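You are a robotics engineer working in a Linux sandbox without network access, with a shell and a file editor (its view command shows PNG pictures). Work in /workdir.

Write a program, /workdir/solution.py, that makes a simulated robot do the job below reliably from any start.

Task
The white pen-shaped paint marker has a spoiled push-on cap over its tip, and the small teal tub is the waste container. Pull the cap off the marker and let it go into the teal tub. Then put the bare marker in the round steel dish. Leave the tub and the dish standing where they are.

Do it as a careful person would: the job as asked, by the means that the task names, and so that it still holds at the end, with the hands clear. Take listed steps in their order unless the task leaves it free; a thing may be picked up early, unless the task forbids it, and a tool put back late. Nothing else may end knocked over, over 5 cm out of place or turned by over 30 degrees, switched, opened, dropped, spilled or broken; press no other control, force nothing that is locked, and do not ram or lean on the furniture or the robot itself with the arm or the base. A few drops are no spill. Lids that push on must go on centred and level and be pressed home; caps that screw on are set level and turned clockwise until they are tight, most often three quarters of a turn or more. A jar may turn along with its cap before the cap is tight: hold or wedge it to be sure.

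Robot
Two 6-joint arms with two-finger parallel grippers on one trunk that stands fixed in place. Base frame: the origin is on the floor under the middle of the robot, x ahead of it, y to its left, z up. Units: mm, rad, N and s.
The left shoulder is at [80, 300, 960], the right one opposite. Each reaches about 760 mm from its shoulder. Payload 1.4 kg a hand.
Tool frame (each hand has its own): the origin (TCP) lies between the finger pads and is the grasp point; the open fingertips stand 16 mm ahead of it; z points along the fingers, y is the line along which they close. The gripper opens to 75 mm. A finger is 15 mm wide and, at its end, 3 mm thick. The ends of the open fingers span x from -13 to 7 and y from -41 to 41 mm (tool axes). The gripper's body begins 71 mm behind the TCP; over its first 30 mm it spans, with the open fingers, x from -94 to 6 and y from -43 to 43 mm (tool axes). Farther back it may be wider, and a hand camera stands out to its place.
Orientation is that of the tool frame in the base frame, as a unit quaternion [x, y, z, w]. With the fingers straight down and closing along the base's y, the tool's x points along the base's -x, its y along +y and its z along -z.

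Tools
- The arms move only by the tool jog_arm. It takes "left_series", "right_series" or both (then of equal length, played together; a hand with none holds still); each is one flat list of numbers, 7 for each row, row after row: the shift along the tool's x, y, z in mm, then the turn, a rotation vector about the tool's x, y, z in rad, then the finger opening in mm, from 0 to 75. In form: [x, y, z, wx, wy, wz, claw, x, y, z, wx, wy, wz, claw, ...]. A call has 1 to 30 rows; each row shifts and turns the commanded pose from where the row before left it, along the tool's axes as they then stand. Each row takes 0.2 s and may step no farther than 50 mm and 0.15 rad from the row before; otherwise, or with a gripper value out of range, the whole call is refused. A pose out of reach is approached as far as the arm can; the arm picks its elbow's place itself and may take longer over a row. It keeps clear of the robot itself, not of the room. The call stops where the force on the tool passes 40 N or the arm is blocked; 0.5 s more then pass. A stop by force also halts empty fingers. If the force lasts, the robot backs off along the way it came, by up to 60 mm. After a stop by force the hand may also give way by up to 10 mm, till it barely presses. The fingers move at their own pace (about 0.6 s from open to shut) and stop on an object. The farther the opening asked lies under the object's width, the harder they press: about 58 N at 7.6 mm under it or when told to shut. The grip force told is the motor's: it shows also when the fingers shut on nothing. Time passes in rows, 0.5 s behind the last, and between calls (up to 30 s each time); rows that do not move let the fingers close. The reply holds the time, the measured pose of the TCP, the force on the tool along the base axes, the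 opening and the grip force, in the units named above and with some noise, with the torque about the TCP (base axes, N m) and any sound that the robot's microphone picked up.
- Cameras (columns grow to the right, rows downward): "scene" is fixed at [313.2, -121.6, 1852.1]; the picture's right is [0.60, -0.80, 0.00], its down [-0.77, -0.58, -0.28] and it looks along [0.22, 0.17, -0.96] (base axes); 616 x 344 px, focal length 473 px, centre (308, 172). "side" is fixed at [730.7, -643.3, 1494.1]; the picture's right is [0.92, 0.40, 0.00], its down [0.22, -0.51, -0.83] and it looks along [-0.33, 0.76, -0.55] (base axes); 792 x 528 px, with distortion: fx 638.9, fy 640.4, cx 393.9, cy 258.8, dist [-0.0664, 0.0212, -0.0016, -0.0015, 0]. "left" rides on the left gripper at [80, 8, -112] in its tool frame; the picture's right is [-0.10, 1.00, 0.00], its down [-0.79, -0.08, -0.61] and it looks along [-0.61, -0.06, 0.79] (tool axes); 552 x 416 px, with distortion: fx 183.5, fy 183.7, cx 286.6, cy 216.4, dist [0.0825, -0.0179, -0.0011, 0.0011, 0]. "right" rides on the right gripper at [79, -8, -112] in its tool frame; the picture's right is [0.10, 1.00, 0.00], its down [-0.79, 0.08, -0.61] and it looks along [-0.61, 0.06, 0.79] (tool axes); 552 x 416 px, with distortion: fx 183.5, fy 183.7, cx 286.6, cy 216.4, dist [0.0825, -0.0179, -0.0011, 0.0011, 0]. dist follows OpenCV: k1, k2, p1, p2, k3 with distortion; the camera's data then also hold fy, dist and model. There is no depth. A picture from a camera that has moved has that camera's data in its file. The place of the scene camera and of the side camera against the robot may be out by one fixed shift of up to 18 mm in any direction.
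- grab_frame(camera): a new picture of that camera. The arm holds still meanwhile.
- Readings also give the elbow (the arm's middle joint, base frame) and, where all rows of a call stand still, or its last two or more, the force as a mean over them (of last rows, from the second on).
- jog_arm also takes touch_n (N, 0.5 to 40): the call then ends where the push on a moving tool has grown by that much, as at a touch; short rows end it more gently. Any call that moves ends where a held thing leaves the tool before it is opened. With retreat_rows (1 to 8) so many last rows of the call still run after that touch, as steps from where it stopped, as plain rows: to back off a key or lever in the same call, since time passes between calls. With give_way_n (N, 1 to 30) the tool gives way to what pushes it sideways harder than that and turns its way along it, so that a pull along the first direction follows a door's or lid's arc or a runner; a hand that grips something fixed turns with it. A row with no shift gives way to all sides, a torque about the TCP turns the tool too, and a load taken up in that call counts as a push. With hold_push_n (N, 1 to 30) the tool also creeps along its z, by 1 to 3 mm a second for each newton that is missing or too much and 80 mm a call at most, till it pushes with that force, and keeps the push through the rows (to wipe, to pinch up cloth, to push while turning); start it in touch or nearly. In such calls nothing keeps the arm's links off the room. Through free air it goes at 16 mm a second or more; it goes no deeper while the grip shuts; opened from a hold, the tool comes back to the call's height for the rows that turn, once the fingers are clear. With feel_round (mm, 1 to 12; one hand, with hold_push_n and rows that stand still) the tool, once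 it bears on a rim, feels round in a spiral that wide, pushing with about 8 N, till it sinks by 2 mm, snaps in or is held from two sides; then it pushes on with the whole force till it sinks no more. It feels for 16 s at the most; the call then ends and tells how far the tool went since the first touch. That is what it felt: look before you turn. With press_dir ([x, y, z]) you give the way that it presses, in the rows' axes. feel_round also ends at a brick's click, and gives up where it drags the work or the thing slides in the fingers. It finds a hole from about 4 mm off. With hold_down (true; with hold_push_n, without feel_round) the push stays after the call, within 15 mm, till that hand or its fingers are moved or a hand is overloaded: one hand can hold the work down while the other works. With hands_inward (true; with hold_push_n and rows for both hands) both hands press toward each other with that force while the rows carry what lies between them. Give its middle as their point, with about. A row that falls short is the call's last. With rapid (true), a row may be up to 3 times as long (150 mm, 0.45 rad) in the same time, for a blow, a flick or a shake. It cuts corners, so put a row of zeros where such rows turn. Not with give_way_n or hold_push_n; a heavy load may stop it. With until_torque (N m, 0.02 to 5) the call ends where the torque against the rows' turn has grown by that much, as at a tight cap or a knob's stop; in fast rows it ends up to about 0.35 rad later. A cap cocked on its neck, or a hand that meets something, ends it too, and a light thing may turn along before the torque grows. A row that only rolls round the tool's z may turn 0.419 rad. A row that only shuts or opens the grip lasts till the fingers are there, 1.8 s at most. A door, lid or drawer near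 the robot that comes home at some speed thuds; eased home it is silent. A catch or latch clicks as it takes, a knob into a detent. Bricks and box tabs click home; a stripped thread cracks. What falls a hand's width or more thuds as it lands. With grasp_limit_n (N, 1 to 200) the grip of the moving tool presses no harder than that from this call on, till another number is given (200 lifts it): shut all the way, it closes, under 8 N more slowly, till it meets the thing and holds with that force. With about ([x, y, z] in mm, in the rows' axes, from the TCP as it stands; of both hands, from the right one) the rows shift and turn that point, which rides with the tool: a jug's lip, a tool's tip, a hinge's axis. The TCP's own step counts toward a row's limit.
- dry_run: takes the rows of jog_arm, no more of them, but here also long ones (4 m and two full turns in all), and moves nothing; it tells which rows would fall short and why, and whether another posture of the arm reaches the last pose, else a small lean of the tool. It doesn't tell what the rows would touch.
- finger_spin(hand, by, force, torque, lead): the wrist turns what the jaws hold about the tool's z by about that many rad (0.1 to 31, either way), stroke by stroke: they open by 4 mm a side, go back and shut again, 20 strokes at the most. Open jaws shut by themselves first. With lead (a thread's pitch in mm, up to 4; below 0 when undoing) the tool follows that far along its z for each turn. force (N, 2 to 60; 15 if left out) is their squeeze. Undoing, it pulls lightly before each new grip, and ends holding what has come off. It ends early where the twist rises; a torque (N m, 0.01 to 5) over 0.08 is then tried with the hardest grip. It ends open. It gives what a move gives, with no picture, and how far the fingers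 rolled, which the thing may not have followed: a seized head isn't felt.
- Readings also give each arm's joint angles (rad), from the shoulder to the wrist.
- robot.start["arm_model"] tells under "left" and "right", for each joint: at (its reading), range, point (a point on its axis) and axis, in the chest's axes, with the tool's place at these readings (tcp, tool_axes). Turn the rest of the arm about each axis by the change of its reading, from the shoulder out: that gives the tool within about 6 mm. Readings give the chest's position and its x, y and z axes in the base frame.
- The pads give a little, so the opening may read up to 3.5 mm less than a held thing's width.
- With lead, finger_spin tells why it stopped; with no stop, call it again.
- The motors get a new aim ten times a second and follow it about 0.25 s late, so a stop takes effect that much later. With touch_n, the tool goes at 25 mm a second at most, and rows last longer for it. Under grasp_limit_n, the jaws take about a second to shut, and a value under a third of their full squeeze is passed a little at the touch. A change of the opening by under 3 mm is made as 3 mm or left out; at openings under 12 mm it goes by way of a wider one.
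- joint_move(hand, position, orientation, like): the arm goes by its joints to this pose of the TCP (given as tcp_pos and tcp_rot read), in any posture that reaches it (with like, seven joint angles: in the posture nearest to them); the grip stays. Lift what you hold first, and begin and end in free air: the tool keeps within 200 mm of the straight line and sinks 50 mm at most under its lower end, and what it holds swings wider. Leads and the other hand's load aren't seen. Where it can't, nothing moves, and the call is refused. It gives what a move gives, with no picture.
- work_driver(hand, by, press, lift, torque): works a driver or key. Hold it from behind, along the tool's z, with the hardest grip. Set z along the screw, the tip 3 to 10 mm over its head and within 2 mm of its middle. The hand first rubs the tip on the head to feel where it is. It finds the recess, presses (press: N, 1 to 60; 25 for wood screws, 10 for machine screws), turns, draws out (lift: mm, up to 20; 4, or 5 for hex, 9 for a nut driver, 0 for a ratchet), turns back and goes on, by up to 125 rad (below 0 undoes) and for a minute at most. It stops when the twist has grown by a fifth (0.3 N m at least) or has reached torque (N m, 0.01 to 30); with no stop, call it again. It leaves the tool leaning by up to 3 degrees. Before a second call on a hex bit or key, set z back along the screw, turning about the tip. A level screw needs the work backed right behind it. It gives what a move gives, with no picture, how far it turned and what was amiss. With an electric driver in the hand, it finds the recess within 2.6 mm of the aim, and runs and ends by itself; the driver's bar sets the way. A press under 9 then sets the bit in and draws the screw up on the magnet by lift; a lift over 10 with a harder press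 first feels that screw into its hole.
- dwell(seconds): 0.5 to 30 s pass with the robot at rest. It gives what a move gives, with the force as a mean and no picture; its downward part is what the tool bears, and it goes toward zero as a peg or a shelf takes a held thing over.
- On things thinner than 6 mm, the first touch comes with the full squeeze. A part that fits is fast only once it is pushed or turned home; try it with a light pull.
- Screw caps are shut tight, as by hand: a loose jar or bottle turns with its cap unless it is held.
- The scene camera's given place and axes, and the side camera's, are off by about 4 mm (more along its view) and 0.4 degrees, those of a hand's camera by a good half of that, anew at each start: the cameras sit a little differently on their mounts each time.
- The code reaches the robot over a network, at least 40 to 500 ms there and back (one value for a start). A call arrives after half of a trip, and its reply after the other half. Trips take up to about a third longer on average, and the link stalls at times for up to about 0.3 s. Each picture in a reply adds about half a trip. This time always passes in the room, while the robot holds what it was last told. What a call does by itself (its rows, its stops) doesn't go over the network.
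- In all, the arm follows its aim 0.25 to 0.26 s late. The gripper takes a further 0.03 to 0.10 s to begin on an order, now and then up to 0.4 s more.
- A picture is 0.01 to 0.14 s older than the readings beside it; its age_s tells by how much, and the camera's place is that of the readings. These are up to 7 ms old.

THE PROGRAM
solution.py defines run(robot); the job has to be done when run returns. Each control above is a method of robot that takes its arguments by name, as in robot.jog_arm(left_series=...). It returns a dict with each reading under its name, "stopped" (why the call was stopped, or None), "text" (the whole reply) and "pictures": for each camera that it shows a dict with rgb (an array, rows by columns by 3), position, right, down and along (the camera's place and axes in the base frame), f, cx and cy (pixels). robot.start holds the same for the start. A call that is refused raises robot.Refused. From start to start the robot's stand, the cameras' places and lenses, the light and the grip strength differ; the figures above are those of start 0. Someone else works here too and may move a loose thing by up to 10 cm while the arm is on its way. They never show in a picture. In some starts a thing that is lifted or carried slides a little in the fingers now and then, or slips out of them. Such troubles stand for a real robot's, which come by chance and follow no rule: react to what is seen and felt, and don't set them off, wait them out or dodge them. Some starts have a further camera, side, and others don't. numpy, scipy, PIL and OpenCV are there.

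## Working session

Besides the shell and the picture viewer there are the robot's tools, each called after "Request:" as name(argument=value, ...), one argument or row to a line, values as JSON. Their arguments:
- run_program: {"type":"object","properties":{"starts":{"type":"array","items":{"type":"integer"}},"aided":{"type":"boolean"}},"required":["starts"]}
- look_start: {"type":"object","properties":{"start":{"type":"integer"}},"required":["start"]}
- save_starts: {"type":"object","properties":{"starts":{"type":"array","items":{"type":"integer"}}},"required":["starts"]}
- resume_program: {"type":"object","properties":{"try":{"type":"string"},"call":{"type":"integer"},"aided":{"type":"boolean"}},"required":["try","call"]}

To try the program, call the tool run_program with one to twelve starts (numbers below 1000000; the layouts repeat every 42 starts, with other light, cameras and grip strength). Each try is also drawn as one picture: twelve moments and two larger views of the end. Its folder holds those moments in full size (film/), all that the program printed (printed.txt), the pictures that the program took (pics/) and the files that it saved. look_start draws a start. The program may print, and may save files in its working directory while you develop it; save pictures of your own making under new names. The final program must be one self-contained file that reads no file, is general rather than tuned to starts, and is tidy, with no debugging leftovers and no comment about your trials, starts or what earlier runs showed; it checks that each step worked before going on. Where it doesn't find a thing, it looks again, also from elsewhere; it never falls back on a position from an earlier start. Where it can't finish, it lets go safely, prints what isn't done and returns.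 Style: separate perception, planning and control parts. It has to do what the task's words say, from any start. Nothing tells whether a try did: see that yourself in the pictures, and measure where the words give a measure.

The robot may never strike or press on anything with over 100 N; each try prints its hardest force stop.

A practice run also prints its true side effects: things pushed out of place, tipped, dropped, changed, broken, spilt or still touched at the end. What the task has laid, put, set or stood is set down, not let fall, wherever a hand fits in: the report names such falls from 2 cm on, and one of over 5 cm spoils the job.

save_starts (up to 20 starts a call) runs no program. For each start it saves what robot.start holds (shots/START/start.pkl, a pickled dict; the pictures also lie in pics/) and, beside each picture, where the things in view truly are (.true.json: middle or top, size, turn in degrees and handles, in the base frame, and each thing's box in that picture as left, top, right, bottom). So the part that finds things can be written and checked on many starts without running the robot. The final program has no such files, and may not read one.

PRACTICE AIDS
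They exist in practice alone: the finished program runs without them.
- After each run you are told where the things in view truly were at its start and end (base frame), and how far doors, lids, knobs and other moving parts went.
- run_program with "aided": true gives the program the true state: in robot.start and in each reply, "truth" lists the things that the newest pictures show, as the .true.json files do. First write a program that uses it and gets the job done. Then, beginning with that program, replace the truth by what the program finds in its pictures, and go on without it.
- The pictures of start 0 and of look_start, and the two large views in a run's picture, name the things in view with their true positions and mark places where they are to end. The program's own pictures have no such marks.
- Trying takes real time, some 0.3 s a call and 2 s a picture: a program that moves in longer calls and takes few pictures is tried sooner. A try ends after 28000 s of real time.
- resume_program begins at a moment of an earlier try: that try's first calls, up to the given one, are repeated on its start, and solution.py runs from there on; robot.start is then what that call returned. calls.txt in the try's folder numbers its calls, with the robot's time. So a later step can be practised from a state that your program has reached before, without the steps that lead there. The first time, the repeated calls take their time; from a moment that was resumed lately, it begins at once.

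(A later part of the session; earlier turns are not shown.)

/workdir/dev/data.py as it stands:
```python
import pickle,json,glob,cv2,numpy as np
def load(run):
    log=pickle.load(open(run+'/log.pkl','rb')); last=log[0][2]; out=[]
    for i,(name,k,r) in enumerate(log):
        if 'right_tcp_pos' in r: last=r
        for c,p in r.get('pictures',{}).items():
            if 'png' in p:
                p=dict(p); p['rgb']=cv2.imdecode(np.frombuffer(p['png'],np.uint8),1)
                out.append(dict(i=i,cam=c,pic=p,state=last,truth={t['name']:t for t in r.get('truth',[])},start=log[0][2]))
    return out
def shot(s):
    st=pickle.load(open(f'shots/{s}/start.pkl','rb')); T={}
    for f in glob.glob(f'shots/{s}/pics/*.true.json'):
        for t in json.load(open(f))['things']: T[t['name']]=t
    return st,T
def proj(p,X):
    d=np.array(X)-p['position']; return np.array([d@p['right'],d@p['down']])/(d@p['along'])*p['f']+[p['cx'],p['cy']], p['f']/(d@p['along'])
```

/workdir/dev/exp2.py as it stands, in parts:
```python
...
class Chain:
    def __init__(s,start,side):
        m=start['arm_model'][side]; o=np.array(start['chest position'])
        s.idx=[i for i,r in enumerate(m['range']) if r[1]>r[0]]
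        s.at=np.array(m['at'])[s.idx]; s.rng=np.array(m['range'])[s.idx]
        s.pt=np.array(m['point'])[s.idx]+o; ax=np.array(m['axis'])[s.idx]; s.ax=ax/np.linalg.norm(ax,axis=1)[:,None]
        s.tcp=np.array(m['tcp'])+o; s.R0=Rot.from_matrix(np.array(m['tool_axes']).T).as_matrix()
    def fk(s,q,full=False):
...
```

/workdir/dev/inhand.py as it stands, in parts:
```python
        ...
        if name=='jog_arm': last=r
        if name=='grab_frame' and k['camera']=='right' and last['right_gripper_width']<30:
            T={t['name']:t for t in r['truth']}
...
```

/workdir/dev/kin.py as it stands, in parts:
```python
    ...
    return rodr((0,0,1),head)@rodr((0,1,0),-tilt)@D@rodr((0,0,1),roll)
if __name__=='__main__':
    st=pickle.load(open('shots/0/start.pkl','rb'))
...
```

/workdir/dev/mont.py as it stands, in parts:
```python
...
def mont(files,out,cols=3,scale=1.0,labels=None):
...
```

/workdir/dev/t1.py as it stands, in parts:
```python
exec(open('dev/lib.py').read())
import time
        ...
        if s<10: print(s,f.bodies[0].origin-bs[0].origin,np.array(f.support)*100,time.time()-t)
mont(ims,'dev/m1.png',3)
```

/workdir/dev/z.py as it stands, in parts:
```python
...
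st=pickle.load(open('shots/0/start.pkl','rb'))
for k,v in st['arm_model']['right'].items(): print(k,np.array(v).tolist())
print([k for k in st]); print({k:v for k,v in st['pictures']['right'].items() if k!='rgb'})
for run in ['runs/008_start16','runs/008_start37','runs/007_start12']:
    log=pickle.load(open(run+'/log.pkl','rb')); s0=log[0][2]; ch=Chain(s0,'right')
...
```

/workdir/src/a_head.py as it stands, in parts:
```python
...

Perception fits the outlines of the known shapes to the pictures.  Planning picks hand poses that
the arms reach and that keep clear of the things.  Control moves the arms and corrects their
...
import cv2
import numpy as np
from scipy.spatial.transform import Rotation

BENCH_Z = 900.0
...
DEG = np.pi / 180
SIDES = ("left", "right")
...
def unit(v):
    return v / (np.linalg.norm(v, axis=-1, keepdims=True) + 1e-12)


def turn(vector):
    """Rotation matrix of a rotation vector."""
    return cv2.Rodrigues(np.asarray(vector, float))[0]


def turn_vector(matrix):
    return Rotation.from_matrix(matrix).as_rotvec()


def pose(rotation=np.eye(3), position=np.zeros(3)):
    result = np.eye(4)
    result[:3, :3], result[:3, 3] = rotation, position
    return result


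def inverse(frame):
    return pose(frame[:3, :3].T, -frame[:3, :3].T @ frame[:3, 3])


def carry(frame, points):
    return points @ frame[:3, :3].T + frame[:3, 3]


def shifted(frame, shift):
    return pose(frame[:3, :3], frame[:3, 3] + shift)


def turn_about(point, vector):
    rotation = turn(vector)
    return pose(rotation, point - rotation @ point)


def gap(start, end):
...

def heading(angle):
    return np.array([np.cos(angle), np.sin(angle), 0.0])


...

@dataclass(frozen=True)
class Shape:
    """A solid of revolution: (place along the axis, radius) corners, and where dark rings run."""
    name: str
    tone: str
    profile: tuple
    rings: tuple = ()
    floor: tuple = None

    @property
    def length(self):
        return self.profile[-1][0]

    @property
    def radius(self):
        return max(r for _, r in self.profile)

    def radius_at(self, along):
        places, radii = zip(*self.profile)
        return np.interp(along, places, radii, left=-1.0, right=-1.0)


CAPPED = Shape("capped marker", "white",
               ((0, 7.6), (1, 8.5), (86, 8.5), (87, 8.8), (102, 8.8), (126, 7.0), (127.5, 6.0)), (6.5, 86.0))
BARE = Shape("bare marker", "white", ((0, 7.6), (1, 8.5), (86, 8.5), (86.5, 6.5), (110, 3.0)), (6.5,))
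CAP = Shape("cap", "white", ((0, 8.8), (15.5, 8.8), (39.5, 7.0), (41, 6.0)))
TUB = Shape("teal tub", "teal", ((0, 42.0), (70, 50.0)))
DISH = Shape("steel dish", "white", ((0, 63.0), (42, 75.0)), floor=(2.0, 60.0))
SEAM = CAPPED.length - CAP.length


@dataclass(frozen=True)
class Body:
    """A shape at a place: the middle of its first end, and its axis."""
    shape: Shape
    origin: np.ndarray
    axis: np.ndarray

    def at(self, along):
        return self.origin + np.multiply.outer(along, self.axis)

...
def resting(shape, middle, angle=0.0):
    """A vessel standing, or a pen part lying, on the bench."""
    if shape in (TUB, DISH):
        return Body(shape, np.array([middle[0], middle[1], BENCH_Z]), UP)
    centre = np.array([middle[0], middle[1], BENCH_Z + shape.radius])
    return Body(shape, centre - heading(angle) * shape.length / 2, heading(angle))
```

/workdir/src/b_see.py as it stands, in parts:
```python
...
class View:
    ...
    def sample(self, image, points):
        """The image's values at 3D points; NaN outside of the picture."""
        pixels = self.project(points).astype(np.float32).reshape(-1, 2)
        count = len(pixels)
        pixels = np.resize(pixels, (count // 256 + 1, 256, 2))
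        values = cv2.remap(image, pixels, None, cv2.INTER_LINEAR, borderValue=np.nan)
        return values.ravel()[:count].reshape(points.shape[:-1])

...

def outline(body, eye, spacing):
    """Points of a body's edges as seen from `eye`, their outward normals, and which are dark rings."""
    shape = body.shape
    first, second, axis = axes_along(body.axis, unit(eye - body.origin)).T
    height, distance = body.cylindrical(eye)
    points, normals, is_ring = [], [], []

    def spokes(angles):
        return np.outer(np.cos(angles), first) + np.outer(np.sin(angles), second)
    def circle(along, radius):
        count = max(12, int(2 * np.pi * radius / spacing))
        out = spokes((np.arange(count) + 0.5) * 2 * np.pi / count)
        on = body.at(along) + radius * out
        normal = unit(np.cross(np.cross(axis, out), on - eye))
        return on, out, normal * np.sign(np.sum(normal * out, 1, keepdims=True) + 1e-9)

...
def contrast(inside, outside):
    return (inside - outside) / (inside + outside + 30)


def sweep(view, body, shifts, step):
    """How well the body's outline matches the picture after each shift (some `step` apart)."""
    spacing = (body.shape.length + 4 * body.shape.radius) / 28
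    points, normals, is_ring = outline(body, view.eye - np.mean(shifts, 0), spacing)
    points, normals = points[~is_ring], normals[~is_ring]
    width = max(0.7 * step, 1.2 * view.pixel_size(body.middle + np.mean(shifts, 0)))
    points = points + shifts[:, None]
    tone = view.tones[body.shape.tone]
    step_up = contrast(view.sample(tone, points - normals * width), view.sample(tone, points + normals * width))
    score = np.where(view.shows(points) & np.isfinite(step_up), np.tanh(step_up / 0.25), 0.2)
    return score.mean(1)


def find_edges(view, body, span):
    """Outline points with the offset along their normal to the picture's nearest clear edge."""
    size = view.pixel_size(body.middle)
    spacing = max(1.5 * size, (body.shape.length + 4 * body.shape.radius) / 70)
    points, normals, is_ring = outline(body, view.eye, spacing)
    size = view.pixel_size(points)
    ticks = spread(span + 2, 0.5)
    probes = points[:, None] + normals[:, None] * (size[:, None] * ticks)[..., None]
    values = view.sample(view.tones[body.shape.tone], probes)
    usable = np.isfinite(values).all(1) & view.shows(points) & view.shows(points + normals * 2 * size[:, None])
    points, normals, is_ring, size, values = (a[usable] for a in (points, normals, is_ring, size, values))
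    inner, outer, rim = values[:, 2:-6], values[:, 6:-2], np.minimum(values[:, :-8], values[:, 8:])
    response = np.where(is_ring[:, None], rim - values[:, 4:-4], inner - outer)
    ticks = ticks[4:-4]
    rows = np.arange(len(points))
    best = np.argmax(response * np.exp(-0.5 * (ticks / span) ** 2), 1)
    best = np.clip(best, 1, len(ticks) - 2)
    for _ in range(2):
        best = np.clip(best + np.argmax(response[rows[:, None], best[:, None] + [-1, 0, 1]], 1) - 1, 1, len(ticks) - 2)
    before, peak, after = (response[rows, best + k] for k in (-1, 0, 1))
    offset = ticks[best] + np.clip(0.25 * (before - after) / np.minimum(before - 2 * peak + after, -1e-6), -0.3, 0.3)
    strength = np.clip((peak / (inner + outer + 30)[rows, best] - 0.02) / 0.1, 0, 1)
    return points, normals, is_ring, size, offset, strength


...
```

```bash
cd /workdir; mkdir -p old; mv src/b_see.py old/b_see_v1.py; python - <<'E'
s=open('src/a_head.py').read()
a=s.index('def turn(vector)'); b=s.index('def heading(')
s=s[:a]+'''def turn(vector):
    """Rotation matrix of a rotation vector, or of each of several."""
    return Rotation.from_rotvec(np.array(vector, float)).as_matrix()


def pose(rotation=np.eye(3), position=np.zeros(3)):
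    result = np.zeros(np.broadcast_shapes(np.shape(rotation)[:-2], np.shape(position)[:-1]) + (4, 4))
    result[..., :3, :3], result[..., :3, 3], result[..., 3, 3] = rotation, position, 1
    return result


def carry(frame, points):
    moved = points @ np.swapaxes(frame[..., :3, :3], -1, -2)
    return moved + (frame[..., :3, 3] if np.ndim(points) == 1 else frame[..., None, :3, 3])


def shifted(frame, shift):
    return pose(frame[..., :3, :3], frame[..., :3, 3] + shift)


def gap(start, end):
    """Shift and rotation vector (outer axes) that lead from one pose to another."""
    rotation = Rotation.from_matrix(end[..., :3, :3] @ np.swapaxes(start[..., :3, :3], -1, -2))
    return np.concatenate([end[..., :3, 3] - start[..., :3, 3], rotation.as_rotvec()], -1)


def stepped(frame, step):
    """The inverse of gap: the pose that this shift and rotation vector lead to."""
    return pose(turn(step[..., 3:]) @ frame[..., :3, :3], frame[..., :3, 3] + step[..., :3])


'''+s[b:]
s=s.replace("import numpy as np\n","import numpy as np\nfrom numpy.linalg import inv, norm\n")
s=s.replace("np.linalg.norm","norm")
open('src/a_head.py','w').write(s)
E
cat > src/b_model.py <<'E'


class Chain:
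    """An arm's kinematics.  The methods also take whole arrays of postures or poses."""

    def __init__(self, start, side):
        model = start["arm_model"][side]
        chest = pose(np.array(start["chest axes"]).T, start["chest position"])
        self.joints = [i for i, (low, high) in enumerate(model["range"]) if high > low]
        self.home, self.limits, points, axes = (
            np.array(model[key], float)[self.joints] for key in ("at", "range", "point", "axis"))
        self.points, self.axes = carry(chest, points), unit(axes @ chest[:3, :3].T)
        self.tool = chest @ pose(Rotation.from_matrix(np.array(model["tool_axes"]).T).as_matrix(), model["tcp"])
        self.screws = np.zeros((6, 4, 4))
        self.screws[:, :3, :3] = np.cross(np.eye(3), self.axes[:, None])
        self.screws[:, :3, 3] = np.cross(self.points, self.axes)

    def forward(self, angles):
        """The tool's pose, and a point and the direction of each joint's axis."""
        change = (angles - self.home)[..., None, None]
        steps = np.eye(4) + np.sin(change) * self.screws + (1 - np.cos(change)) * (self.screws @ self.screws)
        frames = np.stack(list(itertools.accumulate(np.moveaxis(steps, -3, 0), np.matmul)), -3)
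        points = (frames[..., :3, :3] @ self.points[..., None])[..., 0] + frames[..., :3, 3]
        return frames[..., -1, :, :] @ self.tool, points, (frames[..., :3, :3] @ self.axes[..., None])[..., 0]

    def solve(self, goal, seed):
        """The posture near `seed` that comes nearest to the goal, and by how many mm it misses."""
        lever = 200.0
        angles = np.broadcast_to(seed, goal.shape[:-2] + (6,))
        for _ in range(25):
            tool, points, axes = self.forward(angles)
            error = gap(tool, goal) * np.repeat([1, lever], 3)
            if np.abs(error).max() < 0.02:
                break
            rates = np.concatenate([np.cross(axes, tool[..., None, :3, 3] - points), lever * axes], -1)
            step = np.linalg.solve(rates @ np.swapaxes(rates, -1, -2) + 60 * np.eye(6), rates @ error[..., None])[..., 0]
            step /= np.maximum(1, np.abs(step).max(-1, keepdims=True) / 0.5)
            angles = np.clip(angles + step, *self.limits.T)
        return angles, norm(error, axis=-1)


def hand_spheres(opening):
    """Spheres (x, y, z, radius; tool axes) that stand for the fingers, gripper, wrist and camera."""
    spheres = []
    for z in (13, 8, 2, -5, -13, -22, -32, -43, -56):
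        depth = (16 - z) / 76
        radius = max(2.5, 1.5 + 10.5 * depth)
        for x in np.linspace(7 - radius, -3 - 67 * depth + radius, 4):
            spheres += [(x, way * (opening / 2 + radius), z, radius) for way in (-1, 1)]
    spheres += [(x, y, z, 17) for x in (-80, -56, -32, -8) for y in (-31, -10, 10, 31) for z in (-73, -88)]
    spheres += [(-44, 0, z, 34) for z in (-110, -135, -165)]
    spheres += [(x, 0, -125, 10) for x in range(-5, 80, 12)] + [(90, y, -125, 20) for y in (-8, 8)]
    return np.array(spheres, float)


def arm_spheres(chain, angles, opening):
    """Spheres (base frame) for the hand and the links; the fingers' come first."""
    tool, points, _ = chain.forward(angles)
    hand = hand_spheres(opening)
    upper, fore = (np.moveaxis(np.linspace(points[..., i, :], points[..., i + 1, :], 7), 0, -2) for i in (1, 2))
    centres = np.concatenate([carry(tool, hand[:, :3]), points[..., 3:5, :], fore, upper], -2)
    radii = np.r_[hand[:, 3], 48, 42, np.full(14, 42)]
    return np.concatenate([centres, np.broadcast_to(radii[:, None], centres.shape[:-1] + (1,))], -1)
E
cat > src/c_see.py <<'E'


# ======================================================================================
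# Perception
# ======================================================================================

class Belief:
    """Mean and covariance of all the unknowns: the errors in the places of arms, cameras and things."""

    def __init__(self):
        self.mean, self.cov = np.zeros(0), np.zeros((0, 0))
        self.edge_bias = self.add(1)

    def add(self, count):
        self.mean, self.cov = np.pad(self.mean, (0, count)), np.pad(self.cov, (0, count))
        return np.arange(len(self.mean) - count, len(self.mean))

    def loosen(self, slot, doubt):
        self.cov[slot, slot] += np.square(doubt)

    def reset(self, slot, doubt):
        self.mean[slot] = self.cov[slot] = self.cov[:, slot] = 0
        self.loosen(slot, doubt)


def doubts(shift, degrees):
    return np.r_[np.broadcast_to(shift, 3), np.broadcast_to(degrees, 3) * DEG]


class Frame:
    """A frame that rides on a parent (or stands in the room); six unknowns shift and turn it."""

    def __init__(self, belief, parent=None, place=np.eye(4), doubt=0.0):
        self.belief, self.slot = belief, belief.add(6)
        self.parent, self.place = parent, place
        belief.reset(self.slot, doubt)

    def pose(self):
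        error = self.belief.mean[self.slot]
        return (self.parent.pose() if self.parent else np.eye(4)) @ self.place @ pose(turn(error[3:]), error[:3])

    def own_twists(self):
        frame = self.pose()
        return np.block([[frame[:3, :3], np.cross(frame[:3, 3], frame[:3, :3].T).T], [np.zeros((3, 3)), frame[:3, :3]]])

    def twists(self):
        """How each of the belief's unknowns moves this frame: shift at the origin, and turn."""
        result = self.parent.twists() if self.parent else np.zeros((6, len(self.belief.mean)))
        result[:, self.slot] = self.own_twists()
        return result


class ToolFrame(Frame):
    """Where a tool truly is: its reading, corrected by an unknown offset in each joint."""

    def __init__(self, belief, chain):
        super().__init__(belief, Frame(belief, doubt=doubts(2.5, 0)), doubt=2.2 * DEG)
        self.chain, self.angles = chain, chain.home

    def read(self, reading):
        angles = self.chain.solve(reading, self.angles)[0]
        self.belief.loosen(self.slot, np.sqrt(np.abs(angles - self.angles)) * 0.6 * DEG)
        self.angles = angles

    @property
    def offsets(self):
        return self.belief.mean[self.slot]

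    def pose(self):
        return self.parent.pose() @ self.chain.forward(self.angles + self.offsets)[0]

    def own_twists(self):
        _, points, axes = self.chain.forward(self.angles + self.offsets)
        return np.hstack([np.cross(points, axes), axes]).T


class Thing(Frame):
    """A body on the bench or in a hand."""

    def __init__(self, belief):
        super().__init__(belief)
        self.local = None

    def put(self, parent, body, doubt, about=None):
        """Takes `body` (in the parent's axes) as the guess; it may be turned `about` that point."""
        self.parent, self.place = parent, pose(position=body.middle if about is None else about)
        self.local = body.moved(inv(self.place))
        self.belief.reset(self.slot, doubt)

    def body(self):
        return self.local.moved(self.pose())


def given_pose(picture):
    axes = np.array([picture["right"], picture["down"], picture["along"]], float).T
    return pose(Rotation.from_matrix(axes).as_matrix(), picture["position"])


class View:
    """One picture, taken from `frame`; the `blockers` (spheres) hide what lies behind them."""

    def __init__(self, picture, frame, blockers):
        self.frame, self.camera = frame, frame.pose()
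        self.focal = np.array([picture["f"], picture.get("fy", picture["f"])], float)
        self.centre = np.array([picture["cx"], picture["cy"]], float) - 0.5
        self.dist = np.asarray(picture.get("dist", np.zeros(5)), float)
        red, green, blue = np.moveaxis(np.asarray(picture["rgb"], np.float32), 2, 0)
        cool = np.minimum(green, blue)
        self.tones = {"white": cv2.GaussianBlur(np.minimum(cool, red), (0, 0), 0.6),
                      "teal": cv2.GaussianBlur(np.maximum(cool - red, 0), (0, 0), 0.6)}
        self.depth = np.full(red.shape, 1e4, np.float32)
        self.block(blockers[(blockers[:, :3] - self.eye) @ self.camera[:3, 2] > blockers[:, 3] + 10])

    @property
    def eye(self):
        return self.camera[:3, 3]

    def block(self, spheres):
        rays = spheres[:, :3] - self.eye
        across = unit(np.cross(rays, self.camera[:3, 1]))
        ring = np.array([heading(k * np.pi / 6)[:2] for k in range(12)])
        rims = ring @ np.stack([across, unit(np.cross(rays, across))], 1) * (spheres[:, 3, None, None] + 1)
        corners = self.project(spheres[:, None, :3] + rims).round().astype(np.int32)
        depths = norm(rays, axis=1) - spheres[:, 3]
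        for i in np.argsort(-depths):
            cv2.fillConvexPoly(self.depth, corners[i], float(depths[i]))

    def pixel_size(self, points):
        return norm(points - self.eye, axis=-1) / self.focal[0]

    def project(self, points):
        local = (points - self.eye) @ self.camera[:3, :3]
        depth = np.maximum(local[..., 2], 1e-3)
        x, y = np.clip(local[..., 0] / depth, -9, 9), np.clip(local[..., 1] / depth, -9, 9)
        r2 = np.minimum(x * x + y * y, 4.5)
        k1, k2, p1, p2, k3 = self.dist
        gain = 1 + r2 * (k1 + r2 * (k2 + r2 * k3))
        u = x * gain + 2 * p1 * x * y + p2 * (r2 + 2 * x * x)
        v = y * gain + 2 * p2 * x * y + p1 * (r2 + 2 * y * y)
        return np.stack([u, v], -1) * self.focal + self.centre

    def sample(self, image, points, how=cv2.INTER_LINEAR):
        """The image's values at 3D points; NaN outside of the picture."""
        pixels = self.project(points).astype(np.float32).reshape(-1, 2)
        count = len(pixels)
        pixels = np.resize(pixels, (count // 256 + 1, 256, 2))
        values = cv2.remap(image, pixels, None, how, borderValue=np.nan)
        return values.ravel()[:count].reshape(points.shape[:-1])

    def shows(self, points):
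        return self.sample(self.depth, points, cv2.INTER_NEAREST) > norm(points - self.eye, axis=-1)


E
python - <<'E'
s=open('/workdir/old/b_see_v1.py').read()
a=s.index('def outline('); b=s.index('def sweep(')
c=s.index('def find_edges('); d=s.index('@dataclass\nclass Fit')
open('/workdir/src/c_see.py','a').write(s[a:b]+'''def sweep(view, body, shifts, turns, step):
    """How well the body's outline suits the picture after each shift and turn (some `step` mm apart)."""
    spacing = (body.shape.length + 4 * body.shape.radius) / 22
    points, normals, is_ring = outline(body, view.eye - np.mean(shifts, 0), spacing)
    rotations = np.swapaxes(turn(turns), -1, -2)
    points = (points[~is_ring] - body.middle) @ rotations + body.middle + shifts[:, None]
    reach = normals[~is_ring] @ rotations * max(0.7 * step, 1.2 * view.pixel_size(points.mean((0, 1))))
    tone = view.tones[body.shape.tone]
    step_up = contrast(view.sample(tone, points - reach), view.sample(tone, points + reach))
    return np.where(view.shows(points) & np.isfinite(step_up), np.tanh(step_up / 0.25), 0.2).mean(1)


'''+s[c:d]+'''@dataclass
class Match:
    support: float      # the share of the visible outline that met an edge
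    visible: float      # the share of the outline that the picture can show
    surprise: float     # how far this lies from what was believed, in squared standard deviations
    mean: np.ndarray
    cov: np.ndarray

    @property
    def merit(self):
        return self.support * min(1.0, 0.6 + self.visible) - self.surprise / 150


def refine(view, thing, start):
    """The belief that lays the thing's outline on the nearest edges, searched for from `start`."""
    belief = thing.belief
    prior, change = belief.mean, start - belief.mean
    for span in (5, 3, 2, 2):
        belief.mean = prior + change
        view.camera, body = view.frame.pose(), thing.body()
        points, normals, is_ring, size, offset, strength = find_edges(view, body, span)
        design = np.hstack([normals, np.cross(points, normals)]) / size[:, None] @ (thing.twists() - view.frame.twists())
        offset = offset + design @ change
        design[:, belief.edge_bias] = ~is_ring[:, None]
        for scale in np.maximum(span * 0.65 ** np.arange(5), 0.8):
            weight = strength * (1 + 2 * is_ring) / (1 + ((offset - design @ change) / scale) ** 2) ** 2
            weighted = design.T * weight
            cov = np.linalg.solve(np.eye(len(prior)) + belief.cov @ weighted @ design, belief.cov)
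            change = cov @ weighted @ offset
    misfit = offset - design @ change
    visible = view.shows(outline(body, view.eye, body.shape.radius / 3)[0]).mean()
    belief.mean = prior
    view.camera = view.frame.pose()
    return Match(np.sum((np.abs(misfit) < 1) * strength) / max(len(misfit), 15), visible,
                 change @ weighted @ misfit, prior + change, (cov + cov.T) / 2)


def match(view, thing):
    """The best fit of a thing's outline among the places that the belief allows."""
    belief, body = thing.belief, thing.body()
    belief.reset(belief.edge_bias, 0.3)
    view.camera = view.frame.pose()
    relative = thing.twists() - view.frame.twists()
    relative[:3] += np.cross(relative[3:].T, body.middle).T
    values, vectors = np.linalg.eigh(belief.cov)
    root = vectors * np.sqrt(np.maximum(values, 0))
    scatter = norm(relative[:3] @ root) + norm(relative[3:] @ root) * body.shape.length / 4
    draws = np.zeros((1, len(values)))
    if scatter > 2 * view.pixel_size(body.middle):
        draws = 1.2 * np.random.default_rng(0).standard_normal((3000, len(values))) @ root.T
        motions = draws @ relative.T
        scores = sweep(view, body, motions[:, :3], motions[:, 3:], min(scatter / 5, 0.8 * body.shape.radius))
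        draws = np.vstack([0 * draws[0], draws[np.argsort(-scores)[:5]]])
    return max((refine(view, thing, belief.mean + draw) for draw in draws), key=lambda found: found.merit)
''')
E
cat > dev/lib.py <<'E'
import sys,glob,time; sys.path.insert(0,'dev')
exec(''.join(open(f).read() for f in sorted(glob.glob('src/*.py'))))
from data import load,shot; from mont import mont
import pickle
np.set_printoptions(precision=1,suppress=True,linewidth=200)
def truths(T):
    B={}
    if 'teal wash tub' in T: B['tub']=resting(TUB,T['teal wash tub']['centre'])
    if 'steel parts dish' in T: B['dish']=resting(DISH,T['steel parts dish']['centre'])
    if 'paint marker' in T and 'marker cap' in T:
        m=np.array(T['paint marker']['centre']); d=np.array(T['marker cap']['centre'])-m
        if abs(np.linalg.norm(d)-52)<3:
            a=unit(d)
            if abs(m[2]-909)<1.1: a=heading(np.radians(T['paint marker']['yaw']+90)); m[2]=908.7
            B['marker']=Body(CAPPED,m-55*a,a)
    return B
def draw(view,rgb,bodies,z=2,col=(0,0,255),im=None,gamma=1):
    if im is None:
        im=cv2.resize(np.ascontiguousarray((255*(rgb[...,::-1]/255)**gamma).astype(np.uint8)),None,fx=z,fy=z,interpolation=cv2.INTER_CUBIC)
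        m=cv2.resize(view.depth,None,fx=z,fy=z,interpolation=0)<5e3; im[m]=im[m]*0.8+np.array([0,40,0])
    for b in bodies:
        P,N,r=outline(b,view.eye,max(b.shape.radius/10,2))
        for (u,v),k in zip((view.project(P)+0.5)*z-0.5,r): cv2.circle(im,(int(round(u)),int(round(v))),1,(0,255,255) if k else col,-1)
    return im
def crop(im,view,p,z,w,h):
    u,v=np.clip(view.project(p)*z,0,[im.shape[1],im.shape[0]]).astype(int); im2=cv2.copyMakeBorder(im,h,h,w,w,0); return im2[v+h//2:v+h//2+h,u+w//2:u+w//2+w]
def reading(st,s): return pose(Rotation.from_quat(st[s+'_tcp_rot']).as_matrix(),st[s+'_tcp_pos'])
E
cat > dev/t2.py <<'E'
exec(open('dev/lib.py').read())
ims=[]
def replay(run,show=(),verbose=True):
    L=load(run); st=L[0]['start']; bel=Belief()
    ch={s:Chain(st,s) for s in SIDES}; tool={s:ToolFrame(bel,ch[s]) for s in SIDES}
    mount={s:inv(reading(st,s))@given_pose(st['pictures'][s]) for s in SIDES}
    cams={s:Frame(bel,tool[s],mount[s],doubts(1.5,0.2)) for s in SIDES}
    for c in ('scene','side'): cams[c]=Frame(bel,None,given_pose(st['pictures'][c]),doubts(10,0.4))
    bench=Frame(bel); th={n:Thing(bel) for n in ('tub','dish','marker')}
    B=truths(L[0]['truth'])
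    for n in th: th[n].put(bench,B[n],doubts([.4,.4,0],[0,0,0.4*(n=='marker')]))
    for k,e in enumerate(L):
        c=e['cam']
        if e['i']==0 and c in SIDES: continue
        for s in SIDES: tool[s].read(given_pose(e['pic'])@inv(mount[s]) if s==c else reading(e['state'],s))
        bl=np.vstack([arm_spheres(ch[s],tool[s].angles+tool[s].offsets,e['state'][s+'_gripper_width']) for s in SIDES])
        v=View(e['pic'],cams[c],bl); before=cams[c].pose(); out=''; t=time.time(); names=[]
        for n in th:
            if n=='marker' and e['state']['right_gripper_width']<30: continue
            m=match(v,th[n]); ok=m.support>0.5 and m.visible>0.3; names.append(n)
            out+=f' {n} {m.support:.2f} v{m.visible:.2f} s{m.surprise:4.1f} b{m.mean[0]:+.2f}'+(' ' if ok else '!')
            if ok: bel.mean,bel.cov=m.mean,m.cov
        v.camera=cams[c].pose(); g=gap(before,v.camera)
        if verbose: print(e['i'],c[:2],out,g[:3],g[3:]/DEG,'%.2f'%(time.time()-t))
        if (e['i'],c) in show: ims.append((v,e['pic']['rgb'],[th[n].body() for n in names]))
    print({s:tool[s].offsets/DEG for s in SIDES})
if __name__=='__main__':
    replay('runs/008_start16',[(3,'right'),(25,'left')]); replay('runs/007_start12',[(8,'right'),(27,'left')])
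    mont([draw(*a,gamma=0.7) for a in ims],'dev/m1.png',2,0.85)
E
python dev/t2.py
```

```text
0 sc  tub 0.95 v1.00 s 1.1 b-0.09  dish 0.69 v1.00 s 1.7 b+0.30  marker 0.97 v1.00 s 1.1 b+0.06  [-4.9  1.9 -3. ] [ 0.1  0.2 -0.1] 0.38
0 si  tub 0.99 v1.00 s 1.3 b+0.02  dish 0.70 v1.00 s 5.2 b+0.34  marker 0.70 v1.00 s 0.3 b+0.02  [ -5.5   1.2 -11. ] [ 0.3  0.1 -0. ] 0.36
3 ri  tub 1.00 v0.96 s 0.2 b-0.04  dish 0.64 v0.48 s 1.9 b+0.18  marker 1.00 v1.00 s 7.3 b+0.33  [ 0.9  1.5 -3.3] [-0.5  1.5 -1.6] 0.42
4 sc  tub 0.95 v1.00 s 0.3 b-0.11  dish 0.68 v1.00 s 1.6 b+0.37  marker 0.94 v0.81 s 0.1 b+0.06  [ 0.5 -0.5  0.1] [0. 0. 0.] 0.04
6 ri  tub 1.00 v0.88 s 8.7 b-0.09  dish 0.69 v0.33 s 1.9 b+0.37  marker 0.98 v1.00 s 9.3 b+0.36  [-0.5  3.2  0.7] [-0.2  0.1  0.1] 0.15
8 ri  tub 1.00 v0.79 s 0.5 b-0.14  dish 0.67 v0.22 s 0.4 b-0.12! marker 0.96 v1.00 s 4.6 b+0.41  [ 0.4  0.2 -0.4] [-0.1 -0.1  0. ] 0.15
11 ri  tub 0.95 v0.64 s 1.0 b-0.13  dish 0.59 v0.22 s 0.5 b-0.14! marker 0.99 v1.00 s 3.5 b+0.36  [ 0.1 -0.   0.2] [-0.  -0.3  0. ] 0.13
13 ri  tub 1.00 v0.73 s 1.1 b-0.14  dish 0.61 v0.22 s 0.4 b-0.09! [-0.2 -0.1 -0.1] [-0.   0.1 -0. ] 0.02
15 ri  tub 0.97 v0.92 s 3.6 b-0.12  dish 0.67 v0.22 s 0.5 b-0.12! [-0.3 -0.3 -0.7] [-0.1  0.1 -0.1] 0.02
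17 ri  tub 1.00 v1.00 s 4.6 b-0.29  dish 0.36 v0.26 s 0.5 b+0.14! [ 0. -1.  0.] [-0.1  0.  -0.2] 0.13
18 sc  tub 0.95 v1.00 s 0.2 b-0.11  dish 0.68 v1.00 s 1.5 b+0.35  [ 0.6 -0.4  0.1] [0. 0. 0.] 0.02
20 sc  tub 0.95 v1.00 s 0.3 b-0.11  dish 0.69 v1.00 s 1.2 b+0.32  [ 0.4 -0.1 -0. ] [0. 0. 0.] 0.02
23 le  tub 0.93 v1.00 s 1.3 b-0.08  dish 0.85 v0.52 s 1.8 b+0.10  [ 1.1  8.4 -7.1] [ 0.3  2.6 -0.4] 0.23
25 le  tub 0.91 v1.00 s 0.8 b-0.19  dish 0.88 v0.44 s 0.6 b+0.13  [0.1 1.3 1.5] [-0.2  0.  -0.2] 0.13
26 ri  tub 1.00 v1.00 s 0.6 b+0.10  dish 0.76 v1.00 s 6.0 b+0.28  [-0.6  1.2  0.8] [ 0.4  0.3 -0.4] 0.13
27 sc  tub 0.95 v1.00 s 0.3 b-0.12  dish 0.53 v0.24 s 0.2 b+0.13! [ 0.8 -0.2  0.5] [0.  0.1 0. ] 0.02
28 si  tub 0.97 v1.00 s 1.0 b-0.25  dish 0.71 v1.00 s 2.0 b+0.35  [-0.9  0.2 -1.3] [-0.1 -0.   0. ] 0.03
{'left': array([-1.2,  0.3,  1. ,  1.6, -1.8, -0.8]), 'right': array([0.6, 0.6, 0.1, 1.1, 2.3, 2.1])}
0 sc  tub 0.95 v1.00 s 1.9 b-0.18  dish 0.70 v1.00 s 0.9 b+0.24  marker 0.97 v1.00 s 1.1 b+0.13  [-9.   3.4  1.1] [ 0.2  0.2 -0. ] 0.25
0 si  tub 1.00 v1.00 s 1.7 b-0.19  dish 0.70 v1.00 s 2.9 b+0.04  marker 0.72 v1.00 s 1.0 b-0.12  [ 1.2 -4.5 -2.7] [ 0.4  0.3 -0.4] 0.36
3 ri  tub 0.90 v0.71 s 5.4 b+0.10  dish 0.65 v0.52 s 9.5 b+0.59  marker 0.97 v1.00 s28.4 b+0.53  [ -0.1 -12.4  -9.8] [-0.2  9.5  1.9] 0.37
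4 sc  tub 0.93 v1.00 s 0.4 b-0.16  dish 0.67 v1.00 s 1.2 b+0.31  marker 0.88 v0.71 s 0.6 b+0.20  [ 0.  -1.2  0.2] [0.1 0.  0. ] 0.04
6 ri  tub 1.00 v0.62 s 1.8 b+0.00  dish 0.78 v0.39 s 1.6 b+0.32  marker 0.96 v1.00 s18.3 b+0.57  [1.2 1.7 4.3] [-0.3  0.5  0. ] 0.14
8 ri  tub 0.95 v0.54 s 4.5 b-0.07  dish 0.50 v0.33 s 0.1 b+0.01! marker 0.95 v1.00 s13.7 b+0.57  [-0.1  1.4  2. ] [-0.1  0.1  0. ] 0.13
11 ri  tub 0.52 v0.50 s15.8 b-0.67  dish 0.56 v0.33 s 1.3 b-0.26  marker 0.94 v1.00 s12.3 b+0.35  [0.9 0.4 2.2] [ 0.  -0.5  0.1] 0.04
13 ri  tub 0.97 v0.58 s 2.6 b-0.31  dish 0.56 v0.28 s 0.6 b-0.17! [-0.3 -0.1  0.6] [0.  0.1 0. ] 0.02
15 ri  tub 0.92 v0.58 s11.9 b+0.02  dish 0.59 v0.33 s 0.3 b-0.08  [-1.3 -0.1 -1.9] [-0.1  0.6 -0. ] 0.02
17 ri  tub 1.00 v0.88 s 9.9 b-0.24  dish 0.63 v0.43 s 1.4 b+0.17  [ 0.3 -0.4 -3. ] [-0.1  0.5 -0.2] 0.12
18 sc  tub 0.90 v1.00 s 0.3 b-0.13  dish 0.69 v1.00 s 0.8 b+0.26  [ 0.1 -0.8  0.2] [0. 0. 0.] 0.02
20 sc  tub 0.05 v1.00 s 0.0 b+0.01! dish 0.62 v1.00 s 0.6 b+0.20  [-0.5 -0.3 -0.6] [ 0. -0. -0.] 0.02
23 le  tub 0.77 v1.00 s 9.1 b+0.31  dish 0.06 v0.70 s 0.5 b+0.01! [ -5.3 -30.9 -15.2] [-0.4 -0.4 -5.3] 0.24
25 le  tub 0.68 v0.58 s 1.9 b+0.10  dish 0.06 v0.56 s 0.5 b+0.00! [-1.5 -3.7  1.4] [ 0.5 -0.7  0. ] 0.23
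26 ri  tub 0.34 v0.59 s 3.7 b+0.10! dish 0.13 v0.67 s 0.1 b-0.03! [0. 0. 0.] [0. 0. 0.] 0.26
27 sc  tub 0.04 v1.00 s 0.0 b-0.02! dish 0.64 v0.45 s 0.1 b+0.07  [ 0.1 -0.2  0.1] [0. 0. 0.] 0.03
28 si  tub 0.05 v0.67 s 0.0 b+0.03! dish 0.61 v0.85 s 0.1 b+0.09  [ 0.  -0.2 -1.3] [-0. -0. -0.] 0.28
{'left': array([ 4.9,  3.1, -1.3, -2.4,  0.1, -0.8]), 'right': array([-0.2,  5.1, -3.9,  9.3, -1.3, -1.5])}
```

View /workdir/dev/m1.png

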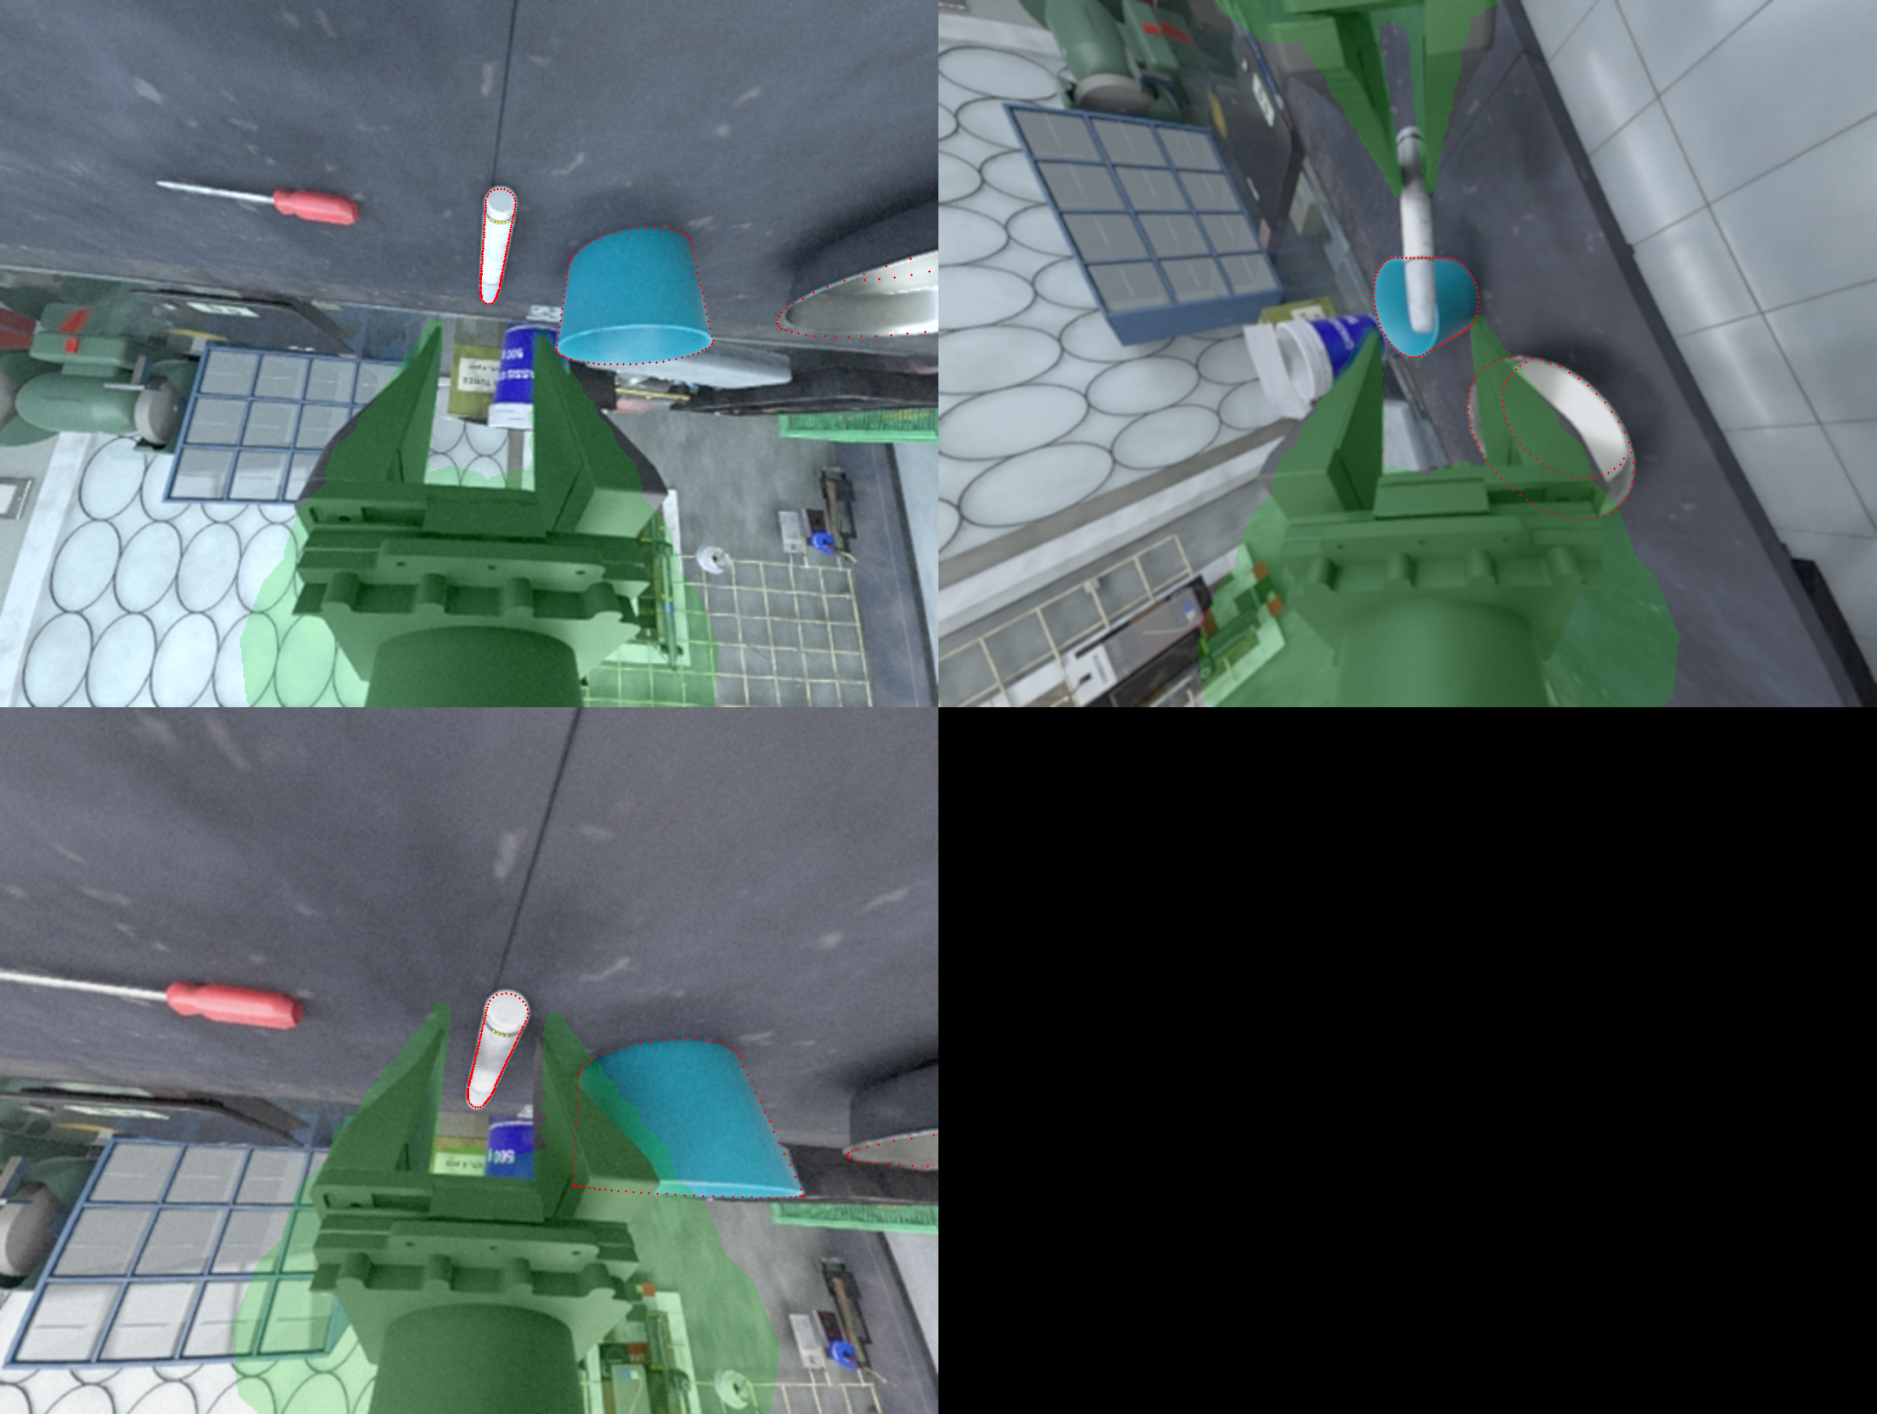

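```bash
cd /workdir; cat > dev/tune.py <<'E'
exec(open('dev/lib.py').read())
import dataclasses
def shapes(p):
    return dict(tub=Shape('tub','teal',((0,p['tb']),(p['th'],p['tr']))),
      dish=Shape('dish','white',((0,64.),(p['dh'],p['dr'])),floor=(p['fh'],p['fr'])),
      marker=Shape('m','white',((0,p['r0']),(1,p['r']),(p['seam'],p['r']),(p['seam']+1,p['rc']),(p['s1'],p['rc']),(p['L']-1.5,p['re']),(p['L'],p['re']-1)),(p['ring'],p['seam'])))
p=dict(tb=41.5,th=70,tr=50,dh=42,dr=75,fh=8,fr=63.5,r0=7.6,r=8.5,seam=85.5,rc=8.8,s1=102,L=127.5,re=7,ring=6.5,cx=0.,cy=0.)
runs=['runs/008_start%d'%s for s in (16,17,19,21,23,28,34,40,55)]+['runs/007_start%d'%s for s in (1,2,4,5,7)]
logs=[load(r) for r in runs]
def collect(p):
    S=shapes(p); obs=[]; tot=0
    for L in logs:
        st=L[0]['start']; bel=Belief()
        ch={s:Chain(st,s) for s in SIDES}; tool={s:ToolFrame(bel,ch[s]) for s in SIDES}
        mount={s:inv(reading(st,s))@given_pose(st['pictures'][s]) for s in SIDES}
        cams={s:Frame(bel,tool[s],mount[s],doubts(1.5,0.2)) for s in SIDES}
        for c in ('scene','side'): cams[c]=Frame(bel,None,given_pose(st['pictures'][c]),doubts(10,0.4))
        bench=Frame(bel); th={n:Thing(bel) for n in S}; B=truths(L[0]['truth'])
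        for n in th: th[n].put(bench,Body(S[n],B[n].origin,B[n].axis),doubts([.4,.4,0],[0,0,0.4*(n=='marker')]))
        for e in L:
            c=e['cam']
            if (e['i']==0 and c in SIDES) or (c=='scene'): continue
            for s in SIDES: tool[s].read(given_pose(e['pic'])@inv(mount[s]) if s==c else reading(e['state'],s))
            bl=np.vstack([arm_spheres(ch[s],tool[s].angles+tool[s].offsets,e['state'][s+'_gripper_width']) for s in SIDES])
            v=View(e['pic'],cams[c],bl); v.centre=v.centre+[p['cx'],p['cy']]; got=[]
            for n in th:
                if n=='marker' and (e['state']['right_gripper_width']<30 or e['i']>9): continue
                m=match(v,th[n])
                if m.support>0.5 and m.visible>0.3: bel.mean,bel.cov=m.mean,m.cov; got.append((n,m.mean[0])); tot+=m.surprise
            v.camera=cams[c].pose()
            obs+=[(n,v,th[n].body(),b) for n,b in got]
    return obs,tot/len(obs)
def cost(obs,p,name):
    S=shapes(p)[name]; c=0;k=0
    for n,v,b,bias in obs:
        if n!=name: continue
        P,N,r,sz,off,stg=find_edges(v,Body(S,b.origin,b.axis),2)
        e=off-bias*~r*0.5; c+=np.sum((1+2*r)*(1-stg*np.exp(-e*e/0.5))); k+=np.sum(1+2*r)
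    return c/k
for it in range(3):
    obs,sur=collect(p); print('surprise',sur,{n:round(np.mean([o[3] for o in obs if o[0]==n]),2) for n in shapes(p)})
    for name,keys in dict(tub='tb th tr',dish='dh dr fh fr',marker='r0 seam rc s1 L re ring').items():
        for k in keys.split():
            step={'s1':4,'fh':1.5,'fr':1}.get(k,0.4)
            c=[cost(obs,{**p,k:p[k]+d*step},name) for d in (-2,-1,0,1,2)]
            p[k]=round(p[k]+step*(np.argmin(c)-2),2)
        print(name,round(min(c),3),end='; ')
    print(p)
for cx,cy in ((.5,.5),(0,.5),(.5,0),(-.5,-.5),(0,0)): print(cx,cy,collect({**p,'cx':cx,'cy':cy})[1])
E
time python dev/tune.py
```

```text
surprise 2.784057318602279 {'tub': np.float64(-0.05), 'dish': np.float64(0.13), 'marker': np.float64(0.39)}
tub 0.167; dish 0.354; marker 0.229; {'tb': np.float64(41.1), 'th': np.float64(70.0), 'tr': np.float64(50.0), 'dh': np.float64(41.6), 'dr': np.float64(75.4), 'fh': np.float64(11.0), 'fr': np.float64(63.5), 'r0': np.float64(8.4), 'r': 8.5, 'seam': np.float64(85.1), 'rc': np.float64(8.8), 's1': np.int64(106), 'L': np.float64(127.5), 're': np.float64(7.0), 'ring': np.float64(6.5), 'cx': 0.0, 'cy': 0.0}
surprise 2.3247154028543497 {'tub': np.float64(0.0), 'dish': np.float64(0.06), 'marker': np.float64(0.37)}
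tub 0.156; dish 0.322; marker 0.226; {'tb': np.float64(41.1), 'th': np.float64(70.0), 'tr': np.float64(50.0), 'dh': np.float64(41.2), 'dr': np.float64(75.4), 'fh': np.float64(12.5), 'fr': np.float64(62.5), 'r0': np.float64(8.8), 'r': 8.5, 'seam': np.float64(84.7), 'rc': np.float64(8.8), 's1': np.int64(106), 'L': np.float64(127.9), 're': np.float64(7.0), 'ring': np.float64(6.5), 'cx': 0.0, 'cy': 0.0}
surprise 2.160779304958185 {'tub': np.float64(0.01), 'dish': np.float64(0.1), 'marker': np.float64(0.35)}
tub 0.154; dish 0.308; marker 0.232; {'tb': np.float64(41.1), 'th': np.float64(70.0), 'tr': np.float64(50.0), 'dh': np.float64(40.8), 'dr': np.float64(75.4), 'fh': np.float64(12.5), 'fr': np.float64(62.5), 'r0': np.float64(8.8), 'r': 8.5, 'seam': np.float64(84.7), 'rc': np.float64(8.8), 's1': np.int64(106), 'L': np.float64(127.9), 're': np.float64(7.0), 'ring': np.float64(6.5), 'cx': 0.0, 'cy': 0.0}
0.5 0.5 2.1104037878898527
0 0.5 2.119899893303196
0.5 0 2.0973857829387375
-0.5 -0.5 2.119252678144782
0 0 2.1010822839471994
real	4m50.199s
user	8m37.260s
sys	0m7.747s
```

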